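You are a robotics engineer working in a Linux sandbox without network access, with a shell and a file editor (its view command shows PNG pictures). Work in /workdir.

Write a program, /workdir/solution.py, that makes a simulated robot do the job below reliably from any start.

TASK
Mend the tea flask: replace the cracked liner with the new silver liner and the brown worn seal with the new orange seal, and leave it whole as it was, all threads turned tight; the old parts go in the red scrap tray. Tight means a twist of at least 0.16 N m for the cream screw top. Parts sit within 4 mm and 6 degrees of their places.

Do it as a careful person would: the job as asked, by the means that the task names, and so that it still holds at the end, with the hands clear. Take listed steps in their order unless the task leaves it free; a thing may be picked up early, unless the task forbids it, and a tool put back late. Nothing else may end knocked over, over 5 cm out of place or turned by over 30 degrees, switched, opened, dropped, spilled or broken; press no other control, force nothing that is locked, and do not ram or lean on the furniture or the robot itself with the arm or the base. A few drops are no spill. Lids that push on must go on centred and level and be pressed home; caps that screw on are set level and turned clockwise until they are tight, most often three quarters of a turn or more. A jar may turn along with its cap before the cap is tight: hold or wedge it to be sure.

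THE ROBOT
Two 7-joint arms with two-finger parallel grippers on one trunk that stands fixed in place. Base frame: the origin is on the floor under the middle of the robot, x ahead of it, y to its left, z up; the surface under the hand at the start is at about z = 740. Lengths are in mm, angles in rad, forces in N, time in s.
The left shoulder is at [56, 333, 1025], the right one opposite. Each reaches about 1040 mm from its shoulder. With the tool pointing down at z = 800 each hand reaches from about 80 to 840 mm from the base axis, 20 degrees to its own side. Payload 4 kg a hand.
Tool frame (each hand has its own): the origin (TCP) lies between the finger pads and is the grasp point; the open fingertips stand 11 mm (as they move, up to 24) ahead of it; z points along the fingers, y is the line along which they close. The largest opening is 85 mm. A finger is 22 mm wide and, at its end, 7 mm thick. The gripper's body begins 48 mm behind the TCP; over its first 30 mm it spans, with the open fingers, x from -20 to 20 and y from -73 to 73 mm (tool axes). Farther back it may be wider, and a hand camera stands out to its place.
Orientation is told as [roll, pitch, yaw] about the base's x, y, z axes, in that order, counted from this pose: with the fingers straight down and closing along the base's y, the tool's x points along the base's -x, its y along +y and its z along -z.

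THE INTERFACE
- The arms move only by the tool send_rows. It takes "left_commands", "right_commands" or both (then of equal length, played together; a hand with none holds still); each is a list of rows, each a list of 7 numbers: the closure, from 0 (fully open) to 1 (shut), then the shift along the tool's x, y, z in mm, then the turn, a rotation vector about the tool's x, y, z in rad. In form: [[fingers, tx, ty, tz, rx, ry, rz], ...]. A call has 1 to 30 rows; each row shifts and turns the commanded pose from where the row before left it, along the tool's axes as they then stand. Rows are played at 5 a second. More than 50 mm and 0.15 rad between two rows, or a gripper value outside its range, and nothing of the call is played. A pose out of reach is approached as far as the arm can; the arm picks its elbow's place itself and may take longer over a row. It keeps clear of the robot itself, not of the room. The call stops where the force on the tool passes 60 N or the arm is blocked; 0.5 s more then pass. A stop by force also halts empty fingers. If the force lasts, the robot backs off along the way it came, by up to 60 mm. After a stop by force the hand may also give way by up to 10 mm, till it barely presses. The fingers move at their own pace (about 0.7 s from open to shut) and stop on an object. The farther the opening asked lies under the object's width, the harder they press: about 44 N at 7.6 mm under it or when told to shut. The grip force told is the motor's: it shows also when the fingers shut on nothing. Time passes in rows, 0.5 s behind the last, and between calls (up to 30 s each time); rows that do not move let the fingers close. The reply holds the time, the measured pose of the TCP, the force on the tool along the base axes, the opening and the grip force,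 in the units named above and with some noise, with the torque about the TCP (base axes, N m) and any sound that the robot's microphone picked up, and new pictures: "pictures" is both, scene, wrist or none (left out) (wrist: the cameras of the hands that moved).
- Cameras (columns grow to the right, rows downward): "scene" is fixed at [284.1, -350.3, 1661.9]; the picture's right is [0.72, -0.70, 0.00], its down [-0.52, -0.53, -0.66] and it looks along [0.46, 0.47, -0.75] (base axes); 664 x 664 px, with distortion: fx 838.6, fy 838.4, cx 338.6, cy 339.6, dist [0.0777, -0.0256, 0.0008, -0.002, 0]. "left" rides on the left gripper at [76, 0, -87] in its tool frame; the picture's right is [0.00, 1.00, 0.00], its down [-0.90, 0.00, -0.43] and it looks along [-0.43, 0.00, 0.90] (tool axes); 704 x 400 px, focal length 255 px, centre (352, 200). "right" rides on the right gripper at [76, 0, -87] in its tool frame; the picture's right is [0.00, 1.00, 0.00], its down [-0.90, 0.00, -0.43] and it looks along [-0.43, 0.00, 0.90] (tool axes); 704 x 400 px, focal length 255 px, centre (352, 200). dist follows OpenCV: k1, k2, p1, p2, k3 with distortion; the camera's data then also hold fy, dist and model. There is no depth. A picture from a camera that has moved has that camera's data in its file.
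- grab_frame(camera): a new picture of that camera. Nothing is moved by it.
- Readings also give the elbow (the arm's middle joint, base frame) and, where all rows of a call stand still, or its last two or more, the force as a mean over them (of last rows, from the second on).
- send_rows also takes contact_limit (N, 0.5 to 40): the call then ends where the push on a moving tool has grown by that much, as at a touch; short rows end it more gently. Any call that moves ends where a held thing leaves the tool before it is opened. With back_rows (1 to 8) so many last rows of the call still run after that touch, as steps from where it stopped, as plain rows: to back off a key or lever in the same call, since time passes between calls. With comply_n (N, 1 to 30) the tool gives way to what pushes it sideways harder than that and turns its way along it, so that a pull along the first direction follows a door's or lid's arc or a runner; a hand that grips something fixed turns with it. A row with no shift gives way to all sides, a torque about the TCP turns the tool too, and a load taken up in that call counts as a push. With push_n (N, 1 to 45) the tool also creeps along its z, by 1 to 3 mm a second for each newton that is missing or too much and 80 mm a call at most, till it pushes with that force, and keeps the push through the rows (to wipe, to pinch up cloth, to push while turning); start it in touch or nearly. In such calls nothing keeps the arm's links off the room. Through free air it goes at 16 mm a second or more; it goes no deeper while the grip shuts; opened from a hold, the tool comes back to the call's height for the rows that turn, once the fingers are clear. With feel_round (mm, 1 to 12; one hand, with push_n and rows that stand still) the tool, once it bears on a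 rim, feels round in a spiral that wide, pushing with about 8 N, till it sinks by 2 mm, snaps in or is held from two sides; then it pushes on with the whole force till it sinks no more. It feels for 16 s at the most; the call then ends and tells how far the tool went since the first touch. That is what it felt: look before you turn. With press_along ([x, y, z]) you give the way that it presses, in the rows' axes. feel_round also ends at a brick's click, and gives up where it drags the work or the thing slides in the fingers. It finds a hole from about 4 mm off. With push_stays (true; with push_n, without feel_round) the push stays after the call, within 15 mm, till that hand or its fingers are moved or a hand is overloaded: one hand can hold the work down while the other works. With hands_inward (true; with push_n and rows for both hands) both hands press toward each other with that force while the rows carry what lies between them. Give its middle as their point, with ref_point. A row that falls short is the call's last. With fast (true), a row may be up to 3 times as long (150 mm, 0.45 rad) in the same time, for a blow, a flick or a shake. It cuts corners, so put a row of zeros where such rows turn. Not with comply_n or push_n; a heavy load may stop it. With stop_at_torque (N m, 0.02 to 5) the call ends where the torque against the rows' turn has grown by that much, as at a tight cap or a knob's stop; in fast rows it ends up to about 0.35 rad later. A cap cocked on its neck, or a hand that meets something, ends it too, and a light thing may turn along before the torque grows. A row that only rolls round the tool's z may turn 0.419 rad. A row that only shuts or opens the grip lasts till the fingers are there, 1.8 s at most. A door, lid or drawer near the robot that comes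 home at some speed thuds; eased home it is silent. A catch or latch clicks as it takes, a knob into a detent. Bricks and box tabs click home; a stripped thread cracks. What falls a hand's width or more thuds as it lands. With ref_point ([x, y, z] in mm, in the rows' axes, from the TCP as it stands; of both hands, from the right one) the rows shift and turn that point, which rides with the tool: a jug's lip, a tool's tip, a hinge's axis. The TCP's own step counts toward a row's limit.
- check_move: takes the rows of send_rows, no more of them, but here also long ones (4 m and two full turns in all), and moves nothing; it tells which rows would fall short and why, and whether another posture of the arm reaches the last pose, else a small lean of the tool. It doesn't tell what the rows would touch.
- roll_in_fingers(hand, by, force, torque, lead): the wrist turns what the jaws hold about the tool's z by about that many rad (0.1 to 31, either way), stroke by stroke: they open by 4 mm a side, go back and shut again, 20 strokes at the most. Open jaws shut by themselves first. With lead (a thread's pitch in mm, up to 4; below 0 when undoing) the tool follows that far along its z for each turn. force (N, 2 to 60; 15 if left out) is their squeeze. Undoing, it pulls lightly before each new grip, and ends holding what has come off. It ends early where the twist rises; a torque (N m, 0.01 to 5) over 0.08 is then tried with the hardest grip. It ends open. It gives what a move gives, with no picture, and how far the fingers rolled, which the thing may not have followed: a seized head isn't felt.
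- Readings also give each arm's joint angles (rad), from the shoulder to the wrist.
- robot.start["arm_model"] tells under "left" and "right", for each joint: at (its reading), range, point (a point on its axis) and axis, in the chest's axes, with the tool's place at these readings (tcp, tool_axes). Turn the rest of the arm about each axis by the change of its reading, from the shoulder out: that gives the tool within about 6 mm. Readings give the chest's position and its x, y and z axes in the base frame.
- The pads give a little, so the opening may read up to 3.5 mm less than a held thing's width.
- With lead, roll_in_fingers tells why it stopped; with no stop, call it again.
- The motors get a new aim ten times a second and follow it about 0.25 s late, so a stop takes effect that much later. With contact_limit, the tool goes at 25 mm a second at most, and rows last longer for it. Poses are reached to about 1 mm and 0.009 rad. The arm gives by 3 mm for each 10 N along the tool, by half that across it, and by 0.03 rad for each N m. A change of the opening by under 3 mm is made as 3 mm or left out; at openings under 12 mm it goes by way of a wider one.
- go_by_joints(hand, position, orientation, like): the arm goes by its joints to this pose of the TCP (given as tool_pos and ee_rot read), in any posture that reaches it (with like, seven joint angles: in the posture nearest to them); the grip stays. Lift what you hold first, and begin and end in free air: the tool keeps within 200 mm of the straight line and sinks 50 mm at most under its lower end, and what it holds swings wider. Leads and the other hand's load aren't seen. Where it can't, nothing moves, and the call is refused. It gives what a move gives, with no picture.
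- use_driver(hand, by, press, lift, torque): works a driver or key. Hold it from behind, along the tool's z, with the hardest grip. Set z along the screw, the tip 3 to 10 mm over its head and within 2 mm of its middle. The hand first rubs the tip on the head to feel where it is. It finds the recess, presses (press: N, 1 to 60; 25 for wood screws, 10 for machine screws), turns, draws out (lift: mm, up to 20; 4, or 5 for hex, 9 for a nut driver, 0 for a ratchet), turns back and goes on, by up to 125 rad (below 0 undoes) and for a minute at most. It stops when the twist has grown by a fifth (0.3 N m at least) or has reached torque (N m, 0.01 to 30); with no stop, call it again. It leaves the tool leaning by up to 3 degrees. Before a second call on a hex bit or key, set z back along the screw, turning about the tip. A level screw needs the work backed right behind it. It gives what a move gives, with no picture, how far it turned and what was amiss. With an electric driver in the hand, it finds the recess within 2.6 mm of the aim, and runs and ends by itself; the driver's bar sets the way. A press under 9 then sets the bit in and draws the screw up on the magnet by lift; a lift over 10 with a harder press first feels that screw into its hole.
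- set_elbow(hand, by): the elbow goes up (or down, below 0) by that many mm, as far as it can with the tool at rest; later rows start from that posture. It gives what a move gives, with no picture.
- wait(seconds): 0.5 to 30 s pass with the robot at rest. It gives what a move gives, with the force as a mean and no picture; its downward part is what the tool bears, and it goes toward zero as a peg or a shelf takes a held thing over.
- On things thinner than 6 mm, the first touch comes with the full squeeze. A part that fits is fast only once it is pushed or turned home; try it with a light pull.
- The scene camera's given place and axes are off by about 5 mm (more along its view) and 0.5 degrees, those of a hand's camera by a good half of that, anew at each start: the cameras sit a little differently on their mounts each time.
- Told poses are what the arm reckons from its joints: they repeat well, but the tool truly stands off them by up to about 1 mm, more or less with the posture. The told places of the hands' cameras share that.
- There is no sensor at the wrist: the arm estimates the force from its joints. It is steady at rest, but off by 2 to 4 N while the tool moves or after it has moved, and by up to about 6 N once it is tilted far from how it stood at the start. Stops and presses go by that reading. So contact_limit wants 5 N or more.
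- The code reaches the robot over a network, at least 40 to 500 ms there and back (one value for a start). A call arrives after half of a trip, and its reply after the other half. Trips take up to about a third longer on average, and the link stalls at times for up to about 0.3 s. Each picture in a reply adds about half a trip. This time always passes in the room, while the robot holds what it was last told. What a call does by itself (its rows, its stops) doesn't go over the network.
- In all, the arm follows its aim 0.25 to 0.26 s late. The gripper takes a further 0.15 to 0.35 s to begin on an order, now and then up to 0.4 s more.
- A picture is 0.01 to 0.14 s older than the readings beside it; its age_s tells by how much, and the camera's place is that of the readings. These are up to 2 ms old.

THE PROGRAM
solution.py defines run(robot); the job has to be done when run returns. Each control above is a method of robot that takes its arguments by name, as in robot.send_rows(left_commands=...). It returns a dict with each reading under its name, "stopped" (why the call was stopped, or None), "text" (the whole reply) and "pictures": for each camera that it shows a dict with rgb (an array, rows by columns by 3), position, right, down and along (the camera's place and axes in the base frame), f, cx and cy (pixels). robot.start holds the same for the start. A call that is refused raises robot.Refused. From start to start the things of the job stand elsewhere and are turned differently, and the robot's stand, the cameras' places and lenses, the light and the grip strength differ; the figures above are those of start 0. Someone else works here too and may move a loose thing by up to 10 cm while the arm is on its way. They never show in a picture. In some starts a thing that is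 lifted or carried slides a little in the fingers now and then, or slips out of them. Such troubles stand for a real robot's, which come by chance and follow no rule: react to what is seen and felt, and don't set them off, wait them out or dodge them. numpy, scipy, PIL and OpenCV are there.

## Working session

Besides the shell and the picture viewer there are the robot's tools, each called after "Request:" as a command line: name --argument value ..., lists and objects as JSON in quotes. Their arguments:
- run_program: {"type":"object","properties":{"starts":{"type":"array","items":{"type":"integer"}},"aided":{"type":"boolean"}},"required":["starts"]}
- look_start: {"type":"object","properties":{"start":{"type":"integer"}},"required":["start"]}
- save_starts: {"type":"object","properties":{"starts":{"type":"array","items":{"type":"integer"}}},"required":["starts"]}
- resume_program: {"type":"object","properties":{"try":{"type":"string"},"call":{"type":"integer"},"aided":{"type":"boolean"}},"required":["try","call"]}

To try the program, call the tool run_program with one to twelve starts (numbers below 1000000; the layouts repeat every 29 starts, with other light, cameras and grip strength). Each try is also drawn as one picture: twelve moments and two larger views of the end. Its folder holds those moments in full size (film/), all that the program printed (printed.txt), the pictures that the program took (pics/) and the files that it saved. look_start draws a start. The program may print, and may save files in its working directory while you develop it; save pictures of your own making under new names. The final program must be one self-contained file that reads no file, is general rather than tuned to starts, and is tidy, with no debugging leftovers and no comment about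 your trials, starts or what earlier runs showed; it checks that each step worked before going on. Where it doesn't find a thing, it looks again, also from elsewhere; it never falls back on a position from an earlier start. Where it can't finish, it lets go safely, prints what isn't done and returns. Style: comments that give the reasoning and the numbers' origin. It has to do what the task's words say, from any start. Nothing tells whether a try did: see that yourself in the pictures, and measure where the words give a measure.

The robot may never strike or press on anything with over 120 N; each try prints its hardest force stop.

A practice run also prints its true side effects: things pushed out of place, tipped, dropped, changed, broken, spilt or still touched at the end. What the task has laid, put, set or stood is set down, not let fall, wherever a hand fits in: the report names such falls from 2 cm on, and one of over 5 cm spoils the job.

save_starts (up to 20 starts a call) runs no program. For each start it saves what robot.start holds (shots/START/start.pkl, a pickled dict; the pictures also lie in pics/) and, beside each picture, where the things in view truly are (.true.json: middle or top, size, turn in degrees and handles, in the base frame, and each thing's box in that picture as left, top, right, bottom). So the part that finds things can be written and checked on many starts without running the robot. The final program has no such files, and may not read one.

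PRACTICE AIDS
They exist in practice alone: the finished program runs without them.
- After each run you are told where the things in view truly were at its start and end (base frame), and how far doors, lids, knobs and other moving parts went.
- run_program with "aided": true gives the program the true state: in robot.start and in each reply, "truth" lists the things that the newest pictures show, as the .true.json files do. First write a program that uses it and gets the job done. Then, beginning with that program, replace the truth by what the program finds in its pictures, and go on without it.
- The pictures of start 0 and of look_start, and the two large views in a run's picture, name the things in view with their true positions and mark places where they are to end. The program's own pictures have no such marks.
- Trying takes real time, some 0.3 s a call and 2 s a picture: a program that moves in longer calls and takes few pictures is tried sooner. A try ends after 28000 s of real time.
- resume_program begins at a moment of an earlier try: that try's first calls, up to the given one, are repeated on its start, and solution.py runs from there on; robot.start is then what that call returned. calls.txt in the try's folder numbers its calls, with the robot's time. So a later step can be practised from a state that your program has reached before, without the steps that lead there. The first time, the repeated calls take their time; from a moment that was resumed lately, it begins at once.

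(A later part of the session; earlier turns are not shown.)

```bash
cd /workdir; cat src/s3_hand.py src/s4_world.py
```

```text
# ---------------------------------------------------------------- arms

# From robot.start["arm_model"]: the shoulders, the links, and the limits of the wrist's joints.
SHOULDER = {"left": np.array([60.0, 330.0, 1025.0]), "right": np.array([60.0, -330.0, 1025.0])}
UPPER_ARM, FOREARM, WRIST_TO_TCP = 421.0, 314.0, 309.5
FOLDED, STRETCHED = 260.0, 722.0     # shoulder to wrist, some 15 mm inside the elbow's range
WRIST_BEND, WRIST_ROLL = 2.04, 3.05
REST = [0.0] * 6                     # a row that doesn't move


def posture(side, pose):
    """The elbow-up joint angles for a pose, and their strain: 0 where the arm takes the pose with
    ease, 1 at the border of what it can do."""
    axes = pose.axes
    wrist = pose.p - WRIST_TO_TCP * axes[..., 2] - SHOULDER[side]
    span = np.linalg.norm(wrist, axis=-1)
    d = np.clip(span, FOLDED, STRETCHED)
    swing = bearing(wrist)
    elbow = np.arccos((d * d - UPPER_ARM ** 2 - FOREARM ** 2) / (2 * UPPER_ARM * FOREARM))
    lift = np.arccos(wrist[..., 2] / span) - np.arcsin(FOREARM * np.sin(elbow) / d)
    forearm = tool_axes(swing, math.pi - lift - elbow) * (-1, -1, 1)
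    m = np.swapaxes(forearm, -1, -2) @ (axes * (-1, -1, 1))
    first, last = np.arctan2(m[..., 1, 2], m[..., 0, 2]), np.arctan2(m[..., 2, 1], -m[..., 2, 0])
    bend = np.arccos(np.clip(m[..., 2, 2], -1, 1))
    if side == "left":
        angles = [-swing, lift, 0 * swing, elbow, first, bend, last]
    else:
        # The right hand points across the table, which it does best with its wrist bent backward.
        angles = [swing, lift, 0 * swing, elbow, wrap(math.pi - first), -bend, wrap(math.pi - last)]
    # The rolls strain less than their limit says: the arm eases them by swinging its elbow.
    roll = np.maximum(np.abs(angles[4]), np.abs(angles[6]))
    strain = np.max([(span - STRETCHED) / 60 + 1, (FOLDED - span) / 60 + 1, (bend - WRIST_BEND) / 0.4 + 1.1,
                     (roll - WRIST_ROLL) / 1.2 + 0.8, 0 * span], axis=0)
    return np.stack(angles, axis=-1), strain


def gripper_balls(opening):
    """The hand, its camera and the wrist as balls: x, y, z in the tool frame, and radius."""
    half, tip = opening / 2, finger_length(opening)
    finger = np.array([(0, half + 3, tip - 11, 11), (0, half + 8, tip - 28, 13),
                       (0, half + 14, tip - 48, 20), (0, half / 2 + 31, -62, 21)])
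    body = [(0, 0, -70, 22), (0, 0, -105, 44), (0, 0, -155, 46), (0, 0, -210, 50), (0, 0, -265, 52),
            (0, 0, -320, 55), (80, 0, -98, 34), (58, 0, -180, 42)]
    return np.vstack([finger, finger * (1, -1, 1, 1), body])


class Hand:
    """One arm with its gripper and camera."""

    def __init__(self, robot, side):
        self.robot, self.side = robot, side
        self.reading = robot.start
        self.closure = 1 - min(self.opening / 85, 1)
        self.face = bearing(self.axes[:, 0])
        self.mount = np.zeros(6)

    @property
    def p(self):
        return np.array(self.reading[self.side + "_tool_pos"], float)

    @property
    def axes(self):
        return Rotation.from_euler("xyz", self.reading[self.side + "_ee_rot"]).as_matrix() @ DOWN

    @property
    def opening(self):
        return self.reading[self.side + "_gripper_width"]

    @property
    def pose(self):
        """The measured pose, its face counted on from the last one asked for."""
        axes = self.axes
        face = self.face + wrap(bearing(axes[:, 1]) + math.pi / 2 - self.face)
        return Pose(self.p, face, math.atan2(axes[2, 0], -axes[2, 2]))

    @property
    def balls(self):
        balls = gripper_balls(self.opening)
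        return np.c_[self.p + balls[:, :3] @ self.axes.T, balls[:, 3]]

    def outward(self, points):
        """The face that twists the wrist least at these points."""
        return bearing(points - SHOULDER[self.side])

    def strain(self, pose):
        return posture(self.side, pose)[1]

    def call(self, control, **arguments):
        """Use one of the robot's controls. Returns why it stopped early, if it did."""
        self.reading = getattr(self.robot, control)(**arguments)
        stopped = self.reading["stopped"]
        if stopped and "left the tool" in stopped:
            raise Slipped(stopped)
        return stopped

    def send(self, rows, **options):
        for i in range(0, len(rows), 30):
            batch = [[self.closure, *map(float, row)] for row in rows[i:i + 30]]
            stopped = self.call("send_rows", **{self.side + "_commands": batch}, **options)
            if stopped:
                return stopped
        return None

    def rows(self, path, step):
        """Rows from the measured pose through the poses of path, and one at rest to settle."""
        p, axes, rows = self.p, self.axes, []
        for pose in path:
            turn = Rotation.from_matrix(axes.T @ pose.axes).as_rotvec()
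            count = max(1, math.ceil(norm(pose.p - p) / step), math.ceil(norm(turn) / 0.14))
            for _ in range(count):
                rows.append([*(axes.T @ (pose.p - p) / count), *(turn / count)])
                axes = axes @ Rotation.from_rotvec(turn / count).as_matrix()
            p = pose.p
        self.face = path[-1].face
        return rows + [REST]

    def go(self, *path, step=38.0):
        stopped = self.send(self.rows(path, step))
        if stopped:
            raise Trouble(f"the {self.side} hand was stopped: {stopped}")
        if norm(self.p - path[-1].p) > 10:
            raise Trouble(f"the {self.side} hand fell short of its aim")

    def rise(self, by, step=20.0):
        self.go(self.pose.moved(by * UP), step=step)

    def feel(self, pose, limit=6.0):
        """Move toward pose till something is touched; True if so. The force reading wanders by
        up to 4 N, so a touch counts only when a second push gets no farther."""
        while self.send(self.rows([pose], 5.0), contact_limit=limit):
            touch = self.p
            if not self.send(self.rows([pose], 2.5), contact_limit=6.0):
                break
            if norm(self.p - touch) < 1.5:
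                return True
        return False

    def jaws(self, opening):
        closure = 1 - min(opening / 85, 1)
        if closure != self.closure or abs(opening - self.opening) > 3:
            self.closure = closure
            self.send([REST])

    def roll(self, by, **options):
        stopped = self.call("roll_in_fingers", hand=self.side, by=by, **options)
        self.face = self.pose.face
        return stopped

    def lift_elbow(self):
        """Turning the tool swings the elbow aside, till the wrist runs out of range."""
        if abs(self.reading[self.side + "_joint angles"][2]) > 0.6:
            self.call("set_elbow", hand=self.side, by=300)

    def unwind(self, pose, ready_for=None):
        """Go to pose by the joints, into the posture that suits it or the pose ready_for. Both
        ends must be in free air."""
        orientation = Rotation.from_matrix(pose.axes @ DOWN).as_euler("xyz")
        self.call("go_by_joints", hand=self.side, position=pose.p.tolist(), orientation=orientation.tolist(),
                  like=posture(self.side, ready_for or pose)[0].tolist())
        self.face = pose.face

    def shoot(self):
        """A picture, with the pose and the opening that it was taken at."""
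        return self.robot.grab_frame(camera=self.side)["pictures"][self.side], self.p, self.axes, self.opening

    def view(self, picture, p, axes, opening):
        return View(picture, self.mount).without(p + gripper_blocks(opening) @ axes.T)


# ---------------------------------------------------------------- ways over the table

CLEARANCE = 14.0                     # the arm cuts corners by up to 10 mm


def headroom(probes, discs, poses, margin):
    """For each pose, the least TCP height at which the probes (balls in the tool frame) stay
    margin clear of the discs (upright cylinders: x, y, radius, top)."""
    heights = []
    r = probes[:, 3:]
    for p, axes in zip(poses.p, poses.axes):
        q = probes[:, :3] @ axes.T
        near = discs[apart(discs, p) - discs[:, 2] < (np.hypot(q[:, 0], q[:, 1]) + r[:, 0]).max() + margin]
        gap = np.maximum(apart((p + q)[:, None], near) - near[:, 2] - margin, 0)
        need = near[:, 3] + margin + np.sqrt(np.maximum(r * r - gap * gap, 0)) - q[:, 2:]
        heights.append(need[gap <= r].max(initial=0.0))
    return np.array(heights)


def effort(hand, poses, rise):
    """How awkward the poses are, and the way up from them by rise. Over 20 they can't be taken."""
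    strain = np.maximum(hand.strain(poses), hand.strain(poses.moved(rise * UP)))
    twist = np.abs(poses.face - hand.outward(poses.p))
    return 20 * (strain > 0.92) + 4 * np.maximum(strain - 0.4, 0) + 0.3 * twist + np.abs(poses.tilt)


def easiest(hand, poses, costs, probes, discs, rise=75.0):
    """The index of the pose that is easiest to take and leaves room around the hand."""
    costs = costs + effort(hand, poses, rise)
    shortlist = np.argsort(costs)[:300]
    short = poses[shortlist]
    tight, snug = (headroom(probes, discs, short, margin) - short.p[:, 2] for margin in (3, 22))
    costs = costs[shortlist] + np.clip(2 * tight, 0, 20) + 0.7 * (snug > 0)
    if costs.min() >= 20:
        raise Trouble(f"the {hand.side} hand has no way to get there")
    return shortlist[costs.argmin()]


def route(hand, goal, probes, discs, inland, cruise):
    """Poses that lead over and around the discs to goal, or to as low above it as is clear.

    A load stays low and inland, so that it comes to no harm if it slips. An empty hand rises
    toward the height cruise, clear of whatever may have been moved."""
    start = hand.pose
    turn = max(abs(goal.face - start.face), abs(goal.tilt - start.tilt))

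    def by_way_of(via):
        corners = np.array([start.p, via, goal.p])
        marks = np.r_[0, np.cumsum(apart(corners[1:], corners[:-1]) + 1e-3)]
        t = np.linspace(0, 1, 3 * math.ceil(max(marks[2] / 34, turn / 0.12)) + 1)
        done, to_go = t * marks[2], (1 - t) * marks[2]
        path = Pose(np.array([np.interp(done, marks, c) for c in corners.T]).T,
                    start.face + t * (goal.face - start.face), start.tilt + t * (goal.tilt - start.tilt))
        need = headroom(probes, discs, path, CLEARANCE)
        z = np.max([maximum_filter1d(need, 7, mode="nearest"), start.p[2] - 2.5 * done, goal.p[2] - 2.5 * to_go,
                    np.minimum(cruise, np.minimum(start.p[2] + 1.5 * done, goal.p[2] + 1.5 * to_go))], axis=0)
        path = path.at_height(z[:, None])[::3]
        cost = marks[2] + 1e4 * max(hand.strain(path).max() - 0.92, 0)
        if not cruise:
            cost += marks[2] * np.mean((z - TABLE)[::3] / 40 + np.maximum(130 - inland(path.p), 0) / 30)
        return cost, [path[i] for i in range(len(path.p))] + [goal.at_height(max(goal.p[2], need[-1]))]

    middle = (start.p + goal.p) / 2
    vias = grid(middle, 240, 80).reshape(-1, 3) if apart(start.p, goal.p) > 40 else [middle]
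    return min(map(by_way_of, vias), key=lambda way: way[0])[1]


# ---------------------------------------------------------------- the things on the table

# The limits lie about halfway between each colour's hue and its nearest neighbour's.
def is_orange(hue):
    return (hue[..., 0] > 0.3) & (hue[..., 1] > 0.25)


def is_red(hue):
    return (hue[..., 0] > 0.33) & (hue[..., 1] < 0.25)


def is_teal(hue):
    return hue[..., 0] < -0.2


def is_brown(hue):
    return (hue[..., 0] > 0.09) & ~is_orange(hue) & (hue[..., 1] > 0.03)


@dataclass(frozen=True)
class Grip:
    """A way to hold a part."""
    height: float                    # of the fingertips over its foot; lying, of the TCP along it
    width: float                     # what the jaws read when they hold it
    opening: float                   # of the jaws before and after
    shut: float = 0.0                # the opening asked while it is held
    aside: float = 0.0               # of the TCP from the part's axis, along the jaws
    tilts: tuple = (0.0, 0.1, 0.2, 0.3, 0.4, 0.5, 0.6, 0.7, 0.8, 0.9)

    def poses(self, part, faces, tilts):
        if not part.upright:
            # The camera faces the part's upper end, so that pitching the hand up stands it up.
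            faces = faces + wrap(bearing(part.axis) - faces)
            return Pose(np.tile(part.foot + self.height * part.axis, (len(faces), 1)), faces, tilts)
        # A tilted finger, 22 mm wide, reaches lowest with its corner.
        height = self.height + finger_length(self.width) * np.cos(tilts) + 11 * np.sin(tilts)
        return Pose(part.foot + np.outer(height, part.axis) + self.aside * heading(faces - math.pi / 2), faces, tilts)


@dataclass(eq=False)
class Part:
    name: str
    shape: Shape
    grip: Grip
    lying_grip: Grip = None
    seat: float = 0.0                # height of its foot in the whole flask
    colour: object = None            # a test that the hue of its upper end passes
    handle: float = None             # the bearing of its handle, if it has one
    foot: np.ndarray = None          # None while it is in the hand or its place isn't known
    axis: np.ndarray = None

    @property
    def middle(self):
        return self.foot + self.axis * self.shape.height / 2

    @property
    def upright(self):
        # Standing half on the board's edge leans a part by 0.2 rad at the most.
        return self.axis[2] > math.cos(0.45)

    @property
    def solids(self):
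        """The shapes that fill its room, each with its foot and axis."""
        solids = [(self.shape, self.foot, self.axis)]
        if self.handle is not None:
            solids.append((HANDLE_ROOM, self.foot + 71 * heading(self.handle), self.axis))
        return solids

    @property
    def discs(self):
        slices = [shape.slices(foot, axis) for shape, foot, axis in self.solids]
        return np.vstack([np.c_[c[:, :2], r, c[:, 2] + r * norm(self.axis[:2])] for c, r in slices])

    @property
    def blocks(self):
        """Convex blocks that hold it, to mask it out of a picture."""
        rings = [shape.rings(foot, axis, grow=4.0) for shape, foot, axis in self.solids]
        return [block for r in rings for block in np.concatenate([r[:-1], r[1:]], axis=1)]


@dataclass(frozen=True)
class Rectangle:
    centre: np.ndarray
    yaw: float                       # of its first side
    size: tuple

    def at(self, u, v):
        return self.centre + u * heading(self.yaw) + v * heading(self.yaw + math.pi / 2)

    def sides(self):
        u, v = np.array(self.size) / 2
        corners = [self.at(-u, -v), self.at(u, -v), self.at(u, v), self.at(-u, v)]
        return list(zip(corners, corners[1:] + corners[:1]))

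    def inset(self, points):
        """How far inside it the points lie; below 0 outside."""
        u, v = ((points - self.centre) @ heading(self.yaw + turn) for turn in (0, math.pi / 2))
        return np.minimum(self.size[0] / 2 - np.abs(u), self.size[1] / 2 - np.abs(v))


MAP_STEP = 5.0
MAP = grid(np.array([600.0, 150.0, 0.0]), 800, MAP_STEP)[60:-60]     # all that the arms can reach


def best_rectangle(evidence, size, yaws, rim=0.0):
    """Where on the map a rectangle holds the most evidence, less that in a rim around it."""
    cells = grid(np.zeros(3), math.hypot(*size) / 2 + 1.5 * rim + MAP_STEP, MAP_STEP)
    found = []
    for yaw in yaws:
        inset = Rectangle(np.zeros(3), yaw, size).inset(cells)
        inside = np.clip(inset / MAP_STEP + 0.5, 0, 1)
        kernel = inside / inside.sum()
        if rim:
            around = (inset > -rim) - inside
            kernel -= around / around.sum()
        response = cv2.filter2D(evidence.astype(np.float32), -1, kernel, borderType=cv2.BORDER_CONSTANT)
        found.append((response.max(), Rectangle(MAP.reshape(-1, 3)[response.argmax()], yaw, size)))
    return max(found, key=lambda item: item[0])


def find_board(views):
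    """The board is bluer than the table around it. Its first side points away from the robot."""
    hues, seen = zip(*(view.hue_at(MAP + BOARD * UP) for view in views))
    blue = -np.sum(hues, axis=-1)
    seen = np.array(seen) & (np.abs(blue) < 0.25)        # strong colours are things on top
    contrast, board = best_rectangle((blue * seen).sum(0) / np.maximum(seen.sum(0), 1), (280, 800),
                                     np.radians(np.arange(-30, 30.1, 0.5)), rim=30)
    return board if contrast > 0.04 else None


def find_tray(views, known=None):
    """The tray stands where both its floor and its rim are seen red, whatever the viewpoint."""
    red, seen = np.zeros((2, *MAP.shape[:2]), bool)
    for view in views:
        (low, low_seen), (high, high_seen) = (view.hue_at(MAP + z * UP) for z in (BOARD, BOARD + TRAY_RIM))
        red |= is_red(low) & is_red(high) & low_seen & high_seen
        seen |= low_seen & high_seen
    evidence = 2.0 * red - seen
    share, tray = best_rectangle(evidence, (210, 140), np.radians(np.arange(0, 180, 2)))
    if share < 0.3 or known and share < evidence[known.inset(MAP) > 0].mean() + 0.1:
        return known
    return tray


def table_edge(views, start, way):
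    """How far from start the table reaches along way: up to the first long straight edge."""
    steps = np.arange(30.0, 500.0, 2.0)
    line = segment(*(start + side * 140 * np.cross(UP, way) for side in (-1, 1)), 4.0)
    scores = score(*np.sum([view.agreement(*line, np.outer(steps, way)) for view in views], axis=0))
    return steps[np.argmax(scores > max(0.3, 0.6 * scores.max()))] if scores.max() > 0.3 else steps[-1]


class Bench:
    """What is known of the table and of the things on it."""

    def __init__(self, views, board, tray):
        self.board, self.tray = board, tray
        front = board.at(-140, 0) + TABLE * UP
        self.near = front[0] - table_edge(views, front, heading(math.pi))
        corner = np.array([self.near + 150, board.at(0, 400)[1], TABLE])
        self.left = corner[1] + table_edge(views, corner, heading(math.pi / 2))
        self.things = []             # the flask and the parts that are loose on the table

    def on_ground(self, points):
        """The points, brought to the height of the table, the board or the tray's floor."""
        z = np.where(self.board.inset(points) > 0, BOARD, TABLE)
        under_tray = BOARD if self.board.inset(self.tray.centre) > 0 else TABLE
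        z = np.where(self.tray.inset(points) > 0, under_tray + TRAY_FLOOR, z)
        return points * (1, 1, 0) + z[..., None] * UP

    def inland(self, points):
        """Distance from the table's edges and from the leaflet behind the board."""
        behind = (points - self.board.at(140, 0)) @ heading(self.board.yaw)
        return np.minimum(np.minimum(points[..., 0] - self.near, self.left - points[..., 1]), -behind)

    def flat(self, points):
        """The radius of the level ground around each point."""
        return np.min([self.inland(points), np.abs(self.board.inset(points)), np.abs(self.tray.inset(points))], axis=0)

    def others(self, part):
        return [thing for thing in self.things if thing is not part and thing.foot is not None]

    def discs(self, without=None):
        """The obstacles as upright cylinders: x, y, radius and the height of the top."""
        discs = [thing.discs for thing in self.others(without)]
        for a, b in self.tray.sides():
            discs.append([(*p[:2], 4, BOARD + TRAY_RIM) for p in np.linspace(a, b, 11)[1:]])
        # The leaflet, 265 mm high, leans back from the left part of the board's far edge and rises
        # 2 mm for each one. Very wide cylinders make the steps of that slope.
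        discs.append([(*self.board.at(140 + depth + 4000, 280)[:2], 4000, TABLE + 2 * depth + 25)
                      for depth in range(0, 121, 12)])
        return np.vstack(discs)

    def unexplained(self, view, part):
        """The view with all the known things masked out but the part."""
        blocks = [block for thing in self.others(part) for block in thing.blocks]
        for rectangle, top in ((self.board, BOARD), (self.tray, BOARD + TRAY_RIM)):
            for a, b in rectangle.sides():
                posts = np.linspace(a, b, 9)[:, None] + np.outer((TABLE, top), UP)
                blocks += list(np.concatenate([posts[:-1], posts[1:]], axis=1))
        return view.without(blocks)

    def places(self, part, centre, reach, step):
        """Points of the ground around centre that the part's middle could be over."""
        points = grid(centre, reach, step).reshape(-1, 3)
        free = (self.inland(points) > 0) & (apart(points, SHOULDER["left"]) < 950)
        for thing in self.others(part):
            free &= apart(points, thing.middle) > 0.7 * (thing.shape.radius + part.shape.radius)
        return self.on_ground(points[free])

    def sight(self, part, views, centre, reach, axes, ruled_out=()):
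        """The best match for the part on the ground around centre, with about one of the axes:
        its score, foot and axis."""
        shape = part.shape
        views = [self.unexplained(view, part) for view in views]
        distance = min(view.eye[2] for view in views) - TABLE - shape.height / 2
        guesses = []
        for axis in axes:
            step = distance / (90 if abs(axis[2]) > 0.9 else 50)         # 3 and 5 pixels
            places = self.places(part, centre, reach, step)
            for place in ruled_out:
                places = places[apart(places, place) > 25]
            if len(places):
                feet = places + shape.rest(axis) * UP - axis * shape.height / 2
                wide = [view.blurred(0.3 * step * view.f / distance) for view in views]
                scores = scan(wide, shape, feet, axis) * painted(part, views, feet, axis)
                guesses.append((scores.max(), feet[scores.argmax()], axis))
        found = [(0.0, None, None)]
        for _, foot, axis in sorted(guesses, key=lambda guess: -guess[0])[:4]:
            level = self.flat(foot) > shape.radius and abs(axis[2]) > 0.9
            foot, axis = settle(views, shape, foot, axis, (4, 4, 0.3 if level else 3), 0.003 if level else 0.08)
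            found.append((rate(views, shape, foot, axis) * painted(part, views, foot[None], axis)[0], foot, axis))
        return max(found, key=lambda item: item[0])


def painted(part, views, feet, axis):
    """1 for the feet at which the part's upper end shows its colour, less where it doesn't."""
    if part.colour is None:
        return np.ones(len(feet))
    rings = part.shape.rings(np.zeros(3), axis, grow=-5.0)
    ring = rings[-1] if axis[2] > -0.5 else rings[0]
    right, seen = np.zeros((2, len(feet)))
    for view in views:
        hue, shown = view.hue_at(feet[:, None] + ring)
        right += (part.colour(hue) & shown).sum(1)
        seen += shown.sum(1)
    return np.clip(0.3 + 1.4 * right / np.maximum(seen, 1), 0, 1)
```

```bash
cd /workdir; cat src/s5_skills.py src/s6_job.py; cat dev/rec.py dev/lg.py
```

```text
# ---------------------------------------------------------------- taking and putting

FACES = np.linspace(-1.8, 1.8, 13)   # tried to either side of the outward one
CRUISE = 990.0                       # the fingertips then pass over the whole flask
LYING = list(heading(np.radians(np.arange(0.0, 360, 12))))
# With this tilt the camera looks straight down; three such pictures show the whole table.
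SURVEY = [Pose(np.array([x, y, 1110.0]), 0.0, 0.45) for x, y in ((540, 560), (560, 280), (520, -20))]
SECOND_SURVEY = [Pose(np.array([x, y, 1060.0]), face, 0.3)
                 for x, y, face in ((470, -20, -1.4), (560, 200, 0.6), (520, 420, -0.9), (430, 600, 1.2))]


@dataclass(frozen=True)
class Goal:
    """Places for a part's foot, what speaks against each, and where its handle is to point."""
    places: np.ndarray
    costs: np.ndarray = 0.0
    handle: float = None


@dataclass(frozen=True)
class Hold:
    """A part in the hand: its foot, axis and outline in the tool frame."""
    part: Part
    grip: Grip
    foot: np.ndarray
    axis: np.ndarray
    probes: np.ndarray
    handle: float                    # the handle's bearing less the hand's face

    @classmethod
    def of(cls, part, grip, p, axes):
        rings = np.vstack([np.vstack([*shape.rings(foot, axis)[::2], foot]) for shape, foot, axis in part.solids])
        handle = None if part.handle is None else part.handle - bearing(axes[:, 1]) - math.pi / 2
        return cls(part, grip, (part.foot - p) @ axes, part.axis @ axes,
                   np.c_[(rings - p) @ axes, np.zeros(len(rings))], handle)

    def standing(self, places, faces):
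        """The poses that stand the part upright on the places."""
        tilts = np.full_like(faces, math.atan2(self.axis[0], -self.axis[2]))
        return Pose(places - tool_axes(faces, tilts) @ self.foot, faces, tilts)

    def options(self, hand, goal):
        """All the poses that stand the part on one of the goal's places, with the places' indices."""
        index, offsets = every(np.arange(len(goal.places)), FACES if goal.handle is None else [0.0])
        faces = hand.outward(goal.places[index]) + offsets
        if goal.handle is not None:
            faces += wrap(goal.handle - self.handle - faces)
        return self.standing(goal.places[index], faces), index


def sure(part):
    """The score from which a match is the part. A mirror shows only half of its edges."""
    return 0.3 if part.shape.mirror else 0.4


class Handling:
    """The left hand's ways to find, take and put the parts."""

    def __init__(self, robot, flask, stack):
        self.hand, self.helper = Hand(robot, "left"), Hand(robot, "right")
        self.bench = None
        self.flask, self.stack = flask, stack
        self.held = None
        self.ruled_out = []          # places where a match from afar proved false
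        self.restack()

    def restack(self):
        self.flask.shape = BODY
        for part in self.stack:
            self.flask.shape = self.flask.shape.plus(part.shape, part.seat)

    # -- getting about

    def obstacles(self, without=None):
        balls = self.helper.balls
        return np.vstack([self.bench.discs(without), np.c_[balls[:, :2], balls[:, 3], balls[:, 2] + balls[:, 3]]])

    def probes(self, opening=None):
        balls = gripper_balls(opening or self.hand.opening)
        return np.vstack([balls, self.held.probes]) if self.held else balls

    def travel(self, goal, hand=None):
        """Bring a hand to goal, or as low above it as is clear."""
        if hand is self.helper:
            probes, discs = gripper_balls(hand.opening), self.bench.discs()
        else:
            hand, probes, discs = self.hand, self.probes(), self.obstacles()
        # The ground counts as high enough that a seal is cleared wherever it has been moved to.
        discs = np.vstack([discs, (0, 0, 1e4, BOARD + 6)])
        hand.lift_elbow()
        hand.go(*route(hand, goal, probes, discs, self.bench.inland, 0.0 if self.held else CRUISE))
        if self.held and self.hand.opening < self.held.grip.width / 2:
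            raise Slipped("the jaws have shut")

    # -- seeing

    def look(self):
        cube = np.array(every(*[(-0.8, 0.8)] * 3)).T
        return self.hand.view(*self.hand.shoot()).without([ball[:3] + ball[3] * cube for ball in self.helper.balls])

    def sight_on_flask(self, part, view):
        """The best match for the part in or over its seat: its score, foot and axis."""
        # The body hides a liner up to its shoulder, and keeps it upright.
        shape = replace(part.shape, above=112.0) if part.shape.mirror else part.shape
        feet = self.flask.foot + part.seat * UP + np.array(every(*[np.arange(-8, 9, 2)] * 2, np.arange(0, 43, 2))).T
        scores = scan([view.blurred(0.8)], shape, feet, UP) * painted(part, [view], feet, UP)
        foot, axis = settle([view], shape, feet[scores.argmax()], UP, (2, 2, 2), 0.003 if shape.mirror else 0.05)
        return rate([view], shape, foot, axis) * painted(part, [view], foot[None], axis)[0], foot, axis

    def accept(self, part, sighting, views, share=1.0):
        """Note the part's pose if the sighting is good enough."""
        quality, foot, axis = sighting
        note(f"   {part.name} {quality:.2f} at {foot} {axis}")
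        if quality < share * sure(part):
            return False
        part.foot, part.axis = foot, axis
        if part is self.flask and self.helper.opening > 30:
            part.handle = find_handle(views, part.shape, foot, np.radians(np.arange(-180.0, 180, 2)))[0]
        return True

    def on_flask(self, part):
        return part in self.stack or part is not self.flask and apart(part.middle, self.flask.foot) < 25

    def confirm(self, part, view):
        """Measure the part from close by. Someone may have moved it by up to 100 mm."""
        if not self.on_flask(part):
            axes = [UP] if part.upright else [heading(bearing(part.axis) + a) for a in (-0.2, 0, 0.2)]
            return self.accept(part, self.bench.sight(part, [view], part.middle, 130, axes), [view])
        loose = [] if part in self.stack else [part]
        self.bench.things = [thing for thing in self.bench.things if thing not in loose]
        found = self.confirm(self.flask, view)
        self.bench.things += loose
        return found and self.accept(part, self.sight_on_flask(part, view), [view])

    def pick_out(self, part, views, centre, reach):
        """Find the part in pictures from afar, whichever way it lies."""
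        best = self.bench.sight(part, views, centre, reach, [UP], self.ruled_out)
        if best[0] < sure(part) and part.lying_grip:
            lying = self.bench.sight(part, views, centre, reach, LYING, self.ruled_out)
            best = max(best, lying, key=lambda sighting: sighting[0])
        return self.accept(part, best, views, share=0.9)

    def search(self, part, near):
        """Find a part that is not where it was: first near there, then all over the table."""
        part.foot = None
        self.hand.jaws(85)
        face = self.hand.outward(near)
        over = SHOULDER["left"] + np.clip(apart(near, SHOULDER["left"]), 350, 620) * heading(face)
        self.travel(Pose(over, face, 0.2).at_height(CRUISE + 20))
        view = self.look()
        if part is not self.flask and apart(near, self.flask.foot) < 70:
            if self.accept(part, self.sight_on_flask(part, view), [view]):
                return
        if self.pick_out(part, [view], near, 220):
            return
        for survey in (SURVEY, SECOND_SURVEY):
            views = []
            for pose in survey:
                self.travel(pose)
                views.append(self.look())
            if self.pick_out(part, views, self.bench.board.centre, 650):
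                return
        raise Trouble(f"the {part.name} is nowhere to be seen")

    # -- taking

    def best_grasp(self, part, grip, goal):
        """The grasp that is easiest to take and that lets the part be stood at the goal."""
        offsets, tilts = every(FACES if part.upright else [0.0], grip.tilts)
        grasps = grip.poses(part, self.hand.outward(part.middle) + offsets, tilts)
        costs = np.zeros(len(tilts))
        if goal:
            for i in range(len(tilts)):
                poses, _ = Hold.of(part, grip, grasps.p[i], grasps[i].axes).options(self.hand, goal)
                costs[i] = effort(self.hand, poses, 60).min()
        below = self.flask if self.on_flask(part) else part
        self.bench.things.remove(below)
        discs = self.obstacles(part)
        self.bench.things.append(below)
        return grasps[easiest(self.hand, grasps, costs, self.probes(grip.opening), discs)]

    def reach(self, part, grip=None, goal=None):
        """Bring the open jaws around the part. Returns the grip that suits it as it lies."""
        for _ in range(6):
            if part in self.stack:
                part.foot, part.axis = self.flask.foot + part.seat * UP, UP
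            way = (grip or part.grip) if part.upright else part.lying_grip
            grasp = self.best_grasp(part, way, goal and goal())
            self.hand.jaws(way.opening)
            # From 35 mm over the part the camera sees all of it between the fingers.
            hover = part.discs[:, 3].max() + 35 + finger_length(way.opening)
            self.travel(grasp.at_height(hover))
            expected = part.middle
            if not self.confirm(part, self.look()):
                self.ruled_out.append(expected)
                self.search(self.flask if part in self.stack else part, expected)
            elif norm(part.middle - expected) < 15:
                grasp = way.poses(part, np.array([grasp.face]), np.array([grasp.tilt]))[0]
                self.hand.go(grasp.at_height(hover - 20))
                if not self.hand.feel(grasp) or self.hand.p[2] < grasp.p[2] + 3:
                    self.ruled_out.clear()
                    return way
                self.hand.go(grasp.at_height(hover))
        raise Trouble(f"the hand can't get around the {part.name}")

    def grasp(self, part, grip):
        """Shut the jaws, and count the part as held if they read its width."""
        self.hand.jaws(grip.shut)
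        note(f"   width {self.hand.opening}")
        if abs(self.hand.opening - grip.width) > 5:
            self.hand.jaws(grip.opening)
            return False
        # The jaws have pushed the part to their middle and set it square to them.
        sideways = self.hand.axes[:, 1]
        part.axis = part.axis - (part.axis @ sideways) * sideways
        part.axis = part.axis / norm(part.axis)
        part.foot = part.foot - ((part.foot - self.hand.p) @ sideways + grip.aside) * sideways
        self.held = Hold.of(part, grip, self.hand.p, self.hand.axes)
        part.foot = None
        if part in self.stack:
            self.stack.remove(part)
            self.restack()
            self.bench.things.append(part)
        return True

    def take(self, part, grip, goal):
        for _ in range(3):
            if self.grasp(part, self.reach(part, grip, goal)):
                return
        raise Trouble(f"the jaws don't close on the {part.name}")

    # -- putting

    def measure_hold(self, view):
        """See how the part sits in the fingers now: it may have slid along them or swung."""
        held, p, axes = self.held, self.hand.p, self.hand.axes
        shape = held.part.shape

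        def pose_of(x):
            turn = axes @ Rotation.from_rotvec([x[4], x[3], 0]).as_matrix()
            return p + axes @ x[:3] + turn @ held.foot, turn @ held.axis

        dx, dz = every(np.arange(-12.0, 13, 1.5), np.arange(-6.0, 19, 1.5))
        shifts, guesses = np.c_[dx, 0 * dx, dz], []
        for swing in np.arange(-0.36, 0.37, 0.03):
            edges = shape.edges(*pose_of(np.array([0, 0, 0, swing, 0])), view.eye)
            # Among equal matches, the one nearest to the way that it was taken counts.
            scores = score(*view.agreement(*edges, shifts @ axes.T)) - 0.003 * np.hypot(dx, dz) - 0.15 * abs(swing)
            guesses.append((scores.max(), [*shifts[scores.argmax()], swing, 0]))
        x = fit([view], shape.edges, pose_of, max(guesses)[1], (2, 0.5, 2, 0.03, 0.02 if held.grip.aside else 0.003))
        foot, axis = pose_of(x)
        quality = rate([view], shape, foot, axis)
        note(f"   in hand {quality:.2f} {x[:3]} {np.degrees(x[3:])}")
        if quality > 0.7 * sure(held.part):
            self.held = replace(held, foot=(foot - p) @ axes, axis=axis @ axes)

    def carry(self, goal):
        """Bring the held part upright over the best of the goal's places. Returns that place and
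        the pose that stands the part on it."""
        for _ in range(3):
            wanted = goal()
            poses, index = self.held.options(self.hand, wanted)
            costs = (wanted.costs + np.zeros(len(wanted.places)))[index]
            seating = apart(wanted.places[0], self.flask.foot) < 25 if self.flask.foot is not None else False
            best = easiest(self.hand, poses, costs, self.probes(self.held.grip.opening),
                           self.obstacles(self.flask if seating else None))
            place = wanted.places[index[best]]
            self.travel(poses[best])
            view = self.look()
            self.measure_hold(view)
            pose = self.held.standing(place, np.array([poses.face[best]]))[0]
            return place, pose
        raise Trouble("the place keeps changing")

    def release(self, place):
        """Open the jaws and lift them clear of the part, which stands on place."""
        part, grip = self.held.part, self.held.grip
        part.foot, part.axis = place, UP
        if part.handle is not None:
            part.handle = wrap(self.hand.pose.face + self.held.handle)
        self.held = None
        self.hand.jaws(grip.opening)
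        self.hand.go(self.hand.pose.at_height(place[2] + part.shape.height + 35 + finger_length(grip.opening)), step=20)

    def put(self, goal, proud=0.0):
        """Set the held part down till the hand feels it land, which it may do proud too high."""
        for _ in range(3):
            place, pose = self.carry(goal)
            above = pose.at_height(max(self.hand.p[2], pose.p[2] + 10))
            self.hand.go(above, step=10)
            note(f"   aim error {self.hand.p - above.p}")
            landed = self.hand.feel(pose.moved(-16 * UP))
            note(f"   landed {landed} {self.hand.p - pose.p}")
            if self.hand.p[2] > pose.p[2] + proud + 4 and self.on_flask_place(place):
                # It has caught on a rim: let the hand feel round for the way in.
                self.hand.send([REST] * 3, push_n=8, feel_round=4)
                note(f"   felt round {self.hand.p - pose.p} {self.hand.reading['stopped']}")
            if landed and self.hand.p[2] < pose.p[2] + proud + (4 if self.on_flask_place(place) else 12):
                return self.release(place)
            self.hand.go(above, step=10)
        raise Trouble(f"the {self.held.part.name} doesn't come to rest")
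< truncated lines 304-319 >
...pped out of the fingers")
            self.held = None
            self.search(part, self.hand.p)
            return False


# ---------------------------------------------------------------- the job

def note(text):
    print(text)


def liner(name):
    return Part(name, LINER, Grip(131.6, 42, 68), Grip(92, 75.6, 85, tilts=(0.0, -0.25, -0.5)), seat=6.0)


# A squeeze across a rubber ring makes it oval, which only matters while it goes onto the neck.
# Then it is taken by its wall, with the inner finger just short of the liner's rim.
ACROSS_SEAL = Grip(1.5, 47, 66, shut=45)
BY_WALL = Grip(7.0, 13.6, 24, aside=18.3, tilts=(0.0,))
# The screw top is turned about the tool's own axis.
TO_TURN = Grip(51.5, 66, 85, tilts=(0.0,))
HELPER_TILT = 1.22                   # 20 degrees from level keeps its wrist off the table
HELPER_WAITS = Pose(np.array([420.0, -330.0, 1080.0]), math.pi / 2, HELPER_TILT)


def holding(foot, handle):
    """The right hand's pose at the handle's upright bar, between its two bends."""
    return Pose(foot + 87 * heading(handle) + 66 * UP, handle + math.pi, HELPER_TILT + 0 * handle)


class Job(Handling):
    def __init__(self, robot):
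        self.old_liner, self.new_liner = liner("cracked liner"), liner("new liner")
        self.old_seal = Part("worn seal", SEAL, ACROSS_SEAL, seat=156.0, colour=is_brown)
        self.new_seal = Part("new seal", SEAL, ACROSS_SEAL, seat=156.0, colour=is_orange)
        self.collar = Part("collar", COLLAR, Grip(17.8, 55, 80), seat=125.0)
        self.top = Part("screw top", TOP, Grip(51.5, 66, 85), seat=112.0)
        self.cup = Part("cup", CUP, Grip(17.5, 58, 85), seat=175.0, colour=is_teal)
        # The flask is carried by the neck of its screw top.
        flask = Part("flask", BODY, Grip(163.5, 66, 85, tilts=(0.0, 0.1, 0.2, 0.3, 0.4, 0.5)))
        super().__init__(robot, flask, [self.old_liner, self.collar, self.old_seal, self.top, self.cup])
        self.home = self.workplace = self.mouth = None
        self.reserved = np.zeros((0, 4))

    # -- places

    def survey(self):
        """Clear the right hand out of the way, calibrate the left camera and map the table."""
        start = self.hand.robot.start["pictures"]["left"], self.hand.p, self.hand.axes, self.hand.opening
        self.helper.go(Pose(np.array([380.0, -360.0, 1130.0]), self.helper.face))
        self.helper.unwind(HELPER_WAITS, ready_for=holding(np.array([420.0, 80.0, TABLE]), -math.pi / 2))
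        self.hand.jaws(85)
        self.hand.unwind(SURVEY[0])
        shots = [start]
        for survey in (SURVEY, SECOND_SURVEY):
            for pose in survey:
                self.hand.go(pose, step=48)
                shots.append(self.hand.shoot())
            self.hand.mount = np.median([find_mount(*shot[:3]) for shot in shots], axis=0)
            views = [self.hand.view(*shot) for shot in shots]
            board, tray = find_board(views), find_tray(views)
            if board and tray:
                break
        else:
            raise Trouble("the board and the scrap tray are not both to be seen")
        self.bench = Bench(views, board, tray)
        for part in (self.flask, self.new_seal, self.new_liner):
            self.bench.things.append(part)
            self.pick_out(part, views, board.centre, 650)
        for part in self.bench.things:
            if part.foot is None:
                self.search(part, board.centre)

    def choose_workplace(self):
        """A level spot where the left hand can lift a liner straight out of the flask and the
        right one reaches the handle, away from the table's edge."""
        spots = self.bench.places(self.flask, self.bench.board.at(-200, 0), 400, 15)
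        spots = spots[(self.bench.flat(spots) > 60) & (self.room(spots, None) > 110)]
        index, handles = every(np.arange(len(spots)), (-1.57, -1.4, -1.25))
        spots = spots[index]
        poses = holding(spots, handles)
        upright = Pose(spots, self.hand.outward(spots), 0 * handles)
        arm = poses.p[:, None] - np.array([[0], [150], [300]]) * poses.axes[:, None, :, 2]
        costs = (effort(self.hand, upright.moved(170 * UP), 170) + 6 * self.helper.strain(poses)
                 + np.abs(apart(spots, SHOULDER["left"]) - 460) / 80 + np.abs(spots[:, 1] - 80) / 150
                 + np.maximum(200 - self.bench.inland(spots), 0) / 50 + 2 * (handles + 1.57)
                 + np.maximum(self.bench.tray.inset(arm).max(1) + 110, 0) / 30)
        best = easiest(self.helper, poses, costs - effort(self.helper, poses, 0), gripper_balls(50), self.bench.discs(), 0)
        self.workplace = Goal(spots[best][None], handle=handles[best])
        balls = gripper_balls(50)
        self.reserved = np.vstack([(*spots[best][:2], 60, 0), self.flask.discs,
                                   np.c_[(poses.p[best] + balls[:, :3] @ poses[best].axes.T)[:, :2], balls[:, 3], 0 * balls[:, 3]]])
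        note(f"   workplace {spots[best]} {handles[best]}")

    def room(self, points, part):
        """The distance from each point to the nearest thing or reserved place."""
        discs = np.vstack([self.reserved] + [thing.discs for thing in self.bench.others(part)])
        nearest = (apart(points[:, None], discs) - discs[:, 2]).min(1)
        return np.minimum(nearest, -self.bench.tray.inset(points))

    def parking(self, part, near=None):
        """The goal of standing the part on any free and level spot, the nearer the better."""
        near = part.middle if near is None else near

        def goal():
            spots = self.bench.places(part, self.bench.board.at(-100, 100), 400, 25)
            room = self.room(spots, part) - part.shape.radius
            fit_ones = (self.bench.flat(spots) > part.shape.radius + 10) & (room > 30)
            costs = (apart(spots, near) / 200 + np.maximum(75 - room, 0) / 20
                     + np.maximum(160 - self.bench.inland(spots), 0) / 40)
            return Goal(spots[fit_ones], costs[fit_ones])
        return goal

    def in_tray(self, part):
        """The goal of standing the part in the scrap tray. The liner is the harder one to reach
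        far with, so the seal leaves it the nearest corner."""
        def goal():
            tray = self.bench.tray
            spots = self.bench.on_ground(np.array([tray.at(u, v) for u, v in zip(*every(range(-54, 55, 9), (-18, 0, 18)))]))
            costs = apart(spots, SHOULDER["left"])
            if part is self.old_seal:
                other, gap = spots[costs.argmin()], 85
            else:
                other, gap = self.old_seal.middle, 72
            return Goal(spots, (costs - costs.min()) / 100 + np.maximum(gap - apart(spots, other), 0) / 3)
        return goal

    def in_flask(self, part):
        """The goal of seating the part. The collar and the seal go round the liner's neck, which
        may stand up to 3 mm off the flask's axis."""
        def goal():
            centre = self.mouth if part in (self.collar, self.new_seal) else self.flask.foot
            return Goal(np.array([[*centre[:2], self.flask.foot[2] + part.seat]]))
        return goal

    # -- steps

    def bring(self, part, goal, done=lambda: True, **options):
        """Move the part till a look shows that it stands as it should."""
        for _ in range(6):
            if self.move(part, goal, **options):
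                self.view = self.look()
                if not self.confirm(part, self.view):
                    self.search(part, part.middle)
                elif done():
                    return
        raise Trouble(f"the {part.name} didn't stay where it was put")

    def park(self, part, near):
        self.bring(part, self.parking(part, near))

    def scrap(self, part):
        self.bring(part, self.in_tray(part), lambda: self.bench.tray.inset(part.middle) > 0)

    def seated(self, part, proud=0.0):
        """Whether the part was seen in its seat, with a millimetre and a degree to spare."""
        off = part.middle - self.flask.foot - (part.seat + part.shape.height / 2) * UP
        note(f"   off {off} lean {math.degrees(math.acos(part.axis[2])):.1f}")
        return norm(off[:2]) < 3.5 and -3 < off[2] < proud + 3 and part.axis[2] > math.cos(math.radians(5))

    def seat(self, part, grip=None, proud=0.0):
        self.bring(part, self.in_flask(part), lambda: self.seated(part, proud), grip=grip, proud=proud)
        self.bench.things.remove(part)
        self.stack.append(part)
        self.restack()
        if part in (self.new_liner, self.collar):
            rim = replace(LINER, above=150.0)
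            self.mouth = settle([self.view], rim, self.new_liner.foot, UP, (2, 2, 0.3), 0.001)[0]
            note(f"   mouth {self.mouth - self.flask.foot}")

    def take_cup_off(self):
        self.park(self.cup, self.flask.foot)

    def carry_flask(self, goal):
        def there():
            return apart(self.flask.foot, goal.places[0]) < 12 and abs(wrap(self.flask.handle - goal.handle)) < 0.15
        self.bring(self.flask, lambda: goal, there)

    def hold_handle(self):
        pose = holding(self.flask.foot, self.flask.handle)
        self.helper.jaws(50)
        self.travel(pose.moved(-75 * pose.axes[:, 2]), self.helper)
        if self.helper.feel(pose):
            raise Trouble("the right hand met something on its way to the handle")
        self.helper.jaws(0)
        if abs(self.helper.opening - 2 * HANDLE_RADIUS) > 4:
            raise Trouble("the right hand missed the handle")

    def let_handle_go(self):
        self.helper.jaws(50)
        pose = self.helper.pose
        self.helper.go(pose.moved(-75 * pose.axes[:, 2]), step=15)
        self.travel(HELPER_WAITS, self.helper)

    def unscrew(self):
        self.reach(self.top, TO_TURN)
        start = self.hand.p
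        # The thread has two turns with a pitch of 4 mm.
        stopped = self.hand.roll(-15.0, force=30, lead=-4)
        note(f"   {stopped} | {self.hand.reading['text'][-300:]} {self.hand.p - start} {self.hand.opening}")
        self.top.foot = self.top.foot + (self.hand.p - start) * UP
        self.grasp(self.top, TO_TURN)

    def screw_tight(self):
        self.reach(self.top, TO_TURN)
        start = self.hand.p
        stopped = self.hand.roll(16.0, force=30, torque=0.3, lead=4)
        note(f"   {stopped} {self.hand.p - start} {self.hand.opening}")
        self.hand.jaws(0)
        face = self.hand.pose.face
        stopped = self.hand.send([[0, 0, 0, 0, 0, 0.02]] * 30, stop_at_torque=0.5)
        note(f"   {stopped} {self.hand.pose.face - face} {self.hand.reading['left_ft_torque']}")
        self.hand.jaws(85)
        self.hand.rise(75)
        self.confirm(self.top, self.look())
        self.seated(self.top)

    def press_seal(self):
        self.hand.jaws(34)
        pose = Pose(self.new_seal.foot + (SEAL.height + finger_length(34)) * UP, self.hand.pose.face)
        self.hand.go(pose.moved(8 * UP))
        self.hand.feel(pose.moved(-10 * UP), limit=15)
        note(f"   pressed {self.hand.p - pose.p}")
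        self.hand.rise(40)

    def run(self):
        self.survey()
        self.choose_workplace()
        while not self.new_liner.upright:
            self.move(self.new_liner, None)
        self.take_cup_off()
        self.home = Goal(self.flask.foot[None], handle=self.flask.handle)
        self.carry_flask(self.workplace)
        self.hold_handle()
        self.unscrew()
        beside = self.flask.foot + (0, 200, 0)
        self.park(self.top, beside)
        self.scrap(self.old_seal)
        self.park(self.collar, beside)
        self.scrap(self.old_liner)
        self.seat(self.new_liner)
        self.seat(self.collar)
        self.seat(self.new_seal, BY_WALL, proud=3.0)
        self.press_seal()
        self.seat(self.top, proud=8.0)
        self.screw_tight()
        self.let_handle_go()
        self.carry_flask(self.home)
        self.seat(self.cup)
        print("done")


def run(robot):
    np.set_printoptions(precision=1, suppress=True)
    Job(robot).run()
# ---- development only: record every call and reply
import pickle as _pk, traceback as _tb
def _pack(rep):
    r=dict(rep)
    if r.get('pictures'):
        r['pictures']={k:dict(v,rgb=cv2.imencode('.png',v['rgb'])[1]) for k,v in r['pictures'].items()}
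    return r
class _Rec:
    def __init__(s,robot):
        s._r=robot; s.start=robot.start; s.Refused=robot.Refused; s.log=[('start',{},_pack(robot.start))]; s.truth={}; s.time=0; s._note(robot.start)
    def _note(s,rep):
        s.time=rep.get('time',s.time)
        for t in rep.get('truth') or []: s.truth[t['name']]=t
    def __getattr__(s,name):
        f=getattr(s._r,name)
        def call(**kw):
            try: rep=f(**kw)
            except s.Refused as e:
                s.log.append((name,kw,e)); print('   REFUSED',name,e); raise
            s.log.append((name,kw,_pack(rep))); s._note(rep)
            for ln in rep['text'].split('\n'):
                if 'heard' in ln or 'out of reach' in ln or 'left the tool' in ln or 'passe' in ln or 'blocked' in ln: print('   [%d %.0fs] %s'%(len(s.log)-1,s.time,ln[:150]))
            return rep
        return call
_run=run
def run(robot):
    global REC
    REC=_Rec(robot)
    try: _run(REC)
    except Exception: _tb.print_exc(file=__import__('sys').stdout)
    finally: _pk.dump(REC.log,open('log.pkl','wb'))
import sys; sys.path.insert(0,'/workdir/dev')
from ov import *
def loadlog(run):
    d=glob.glob('/workdir/runs/%s'%run)[0] if '/' not in run else run
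    log=pickle.load(open(d+'/log.pkl','rb'))
    for n,kw,r in log:
        if isinstance(r,dict):
            for k,v in (r.get('pictures') or {}).items():
                v['rgb']=cv2.imdecode(v['rgb'],cv2.IMREAD_UNCHANGED)
    return log
def shots(log,hand='left'):
    out=[];last={};truth={}
    for i,(n,kw,r) in enumerate(log):
        if not isinstance(r,dict): continue
        if hand+'_tool_pos' in r: last=r
        for t in r.get('truth') or []: truth[t['name']]=t
        if hand in (r.get('pictures') or {}):
            out.append((r['pictures'][hand],np.array(last[hand+'_tool_pos']),rot(last[hand+'_ee_rot']),last[hand+'_gripper_width'],i,dict(truth),last))
    return out
def views(log,mount=None,only=None):
    S=shots(log); out=[]
    if mount is None: mount=np.median([find_mount(*s[:3]) for s in S[1:4]],0)
    for k,(pic,p,A,w,i,truth,last) in enumerate(S):
        if only is not None and i not in only: continue
        v=View(pic,mount).without(p+gripper_blocks(w)@A.T); v.call=i; v.truth=truth; v.read=last; v.p=p; v.A=A; v.mount=mount; out.append(v)
    return out
def alltruth(log):
    T={}
    for n,_,r in log:
        if isinstance(r,dict):
            for t in r.get('truth') or []: T.setdefault(t['name'],t)
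    return T
if __name__=='__main__':
    S=shots(loadlog(sys.argv[1])); print([s[4] for s in S])
    sel=[int(a) for a in sys.argv[2:]]
    sheet([label(s[0]['rgb'].copy(),'call %d'%s[4]) for s in S if s[4] in sel],2)
```

```bash
cd /workdir; sed -n 295,322p src/s5_skills.py; cat dev/ov.py dev/build.py; python3 dev/build.py dev/rec.py
```

```text
            note(f"   landed {landed} {self.hand.p - pose.p}")
            if self.hand.p[2] > pose.p[2] + proud + 4 and self.on_flask_place(place):
                # It has caught on a rim: let the hand feel round for the way in.
                self.hand.send([REST] * 3, push_n=8, feel_round=4)
                note(f"   felt round {self.hand.p - pose.p} {self.hand.reading['stopped']}")
            if landed and self.hand.p[2] < pose.p[2] + proud + (4 if self.on_flask_place(place) else 12):
                return self.release(place)
            self.hand.go(above, step=10)
        raise Trouble(f"the {self.held.part.name} doesn't come to rest")

    def on_flask_place(self, place):
        return self.flask.foot is not None and apart(place, self.flask.foot) < 25

    def move(self, part, goal, grip=None, proud=0.0):
        """Take the part and put it at the goal. True if it got there, False if it slipped or had
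        to be stood up first: then it has been found again, for another go."""
        try:
            upright = part in self.stack or part.upright
            if not self.held:
                self.take(part, grip, goal if upright else self.parking(part))
            self.hand.rise(20, step=7)
            self.put(goal if upright else self.parking(part), proud if upright else 0.0)
            return upright
        except Slipped:
            print(f"the {part.name} has slipped out of the fingers")
            self.held = None
            self.search(part, self.hand.p)
            return False
import sys,pickle,glob
sys.path.insert(0,'/workdir/dev')
from sol import *
np.set_printoptions(precision=2,suppress=True,linewidth=170)
def rot(rpy): return Rotation.from_euler('xyz', rpy).as_matrix() @ DOWN
def load(f,mount=np.zeros(6),hand='left'):
    d=pickle.load(open(f,'rb')); r=d['read']
    v=View(d['pic'],np.array(r[hand+'_tool_pos']),rot(r[hand+'_ee_rot']),r[hand+'_gripper_width'],mount)
    v.truth={t['name']:t for t in (d['truth'] or [])}; v.name=f; v.read=r
    return v
def crop(v,centre,rad,S=None,pts=None,size=420,gain=None,mask=True):
    c=v.project(np.array(centre,float)); d=(np.array(centre)-v.eye)@v.axes[2]; R=max(20,rad*v.f/d)
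    S=size/(2*R)
    M=np.array([[S,0,size/2-S*c[0]],[0,S,size/2-S*c[1]]])
    im=cv2.warpAffine(v.rgb,M,(size,size),flags=cv2.INTER_CUBIC)
    im=np.clip((im/255.)**0.7*(gain or 1.15)*255,0,255).astype(np.uint8)
    if mask:
        m=cv2.warpAffine(v.open.astype(np.uint8),M,(size,size),flags=cv2.INTER_NEAREST); e=cv2.morphologyEx(m,cv2.MORPH_GRADIENT,np.ones((2,2)))>0; im[e]=(0,90,255)
    if pts is not None:
        for p in v.project(pts)@M[:,:2].T+M[:,2]: cv2.circle(im,(int(p[0]*16),int(p[1]*16)),14,(255,0,0),-1,cv2.LINE_AA,4)
    return im
def sheet(ims,nc=4,out='/tmp/m.png'):
    h=max(i.shape[0] for i in ims);w=max(i.shape[1] for i in ims)
    M=np.zeros((h*((len(ims)+nc-1)//nc),w*nc,3),np.uint8)
    for k,i in enumerate(ims): M[k//nc*h:k//nc*h+i.shape[0],k%nc*w:k%nc*w+i.shape[1]]=i
    cv2.imwrite(out,M[...,::-1])
def label(im,t):
    im=np.ascontiguousarray(im)
    for i,l in enumerate(t.split('\n')): cv2.putText(im,l,(3,14+15*i),0,0.45,(255,255,0),1,cv2.LINE_AA)
    return im
import sys,glob
parts=sorted(glob.glob('/workdir/src/s*.py'))
s=''.join(open(p).read() for p in parts)
open('/workdir/dev/sol.py','w').write(s)
if len(sys.argv)>1:
    for extra in sys.argv[1:]:
        if extra!='final': s+='\n\n'+open(extra).read()
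    open('/workdir/solution.py','w').write(s)
```

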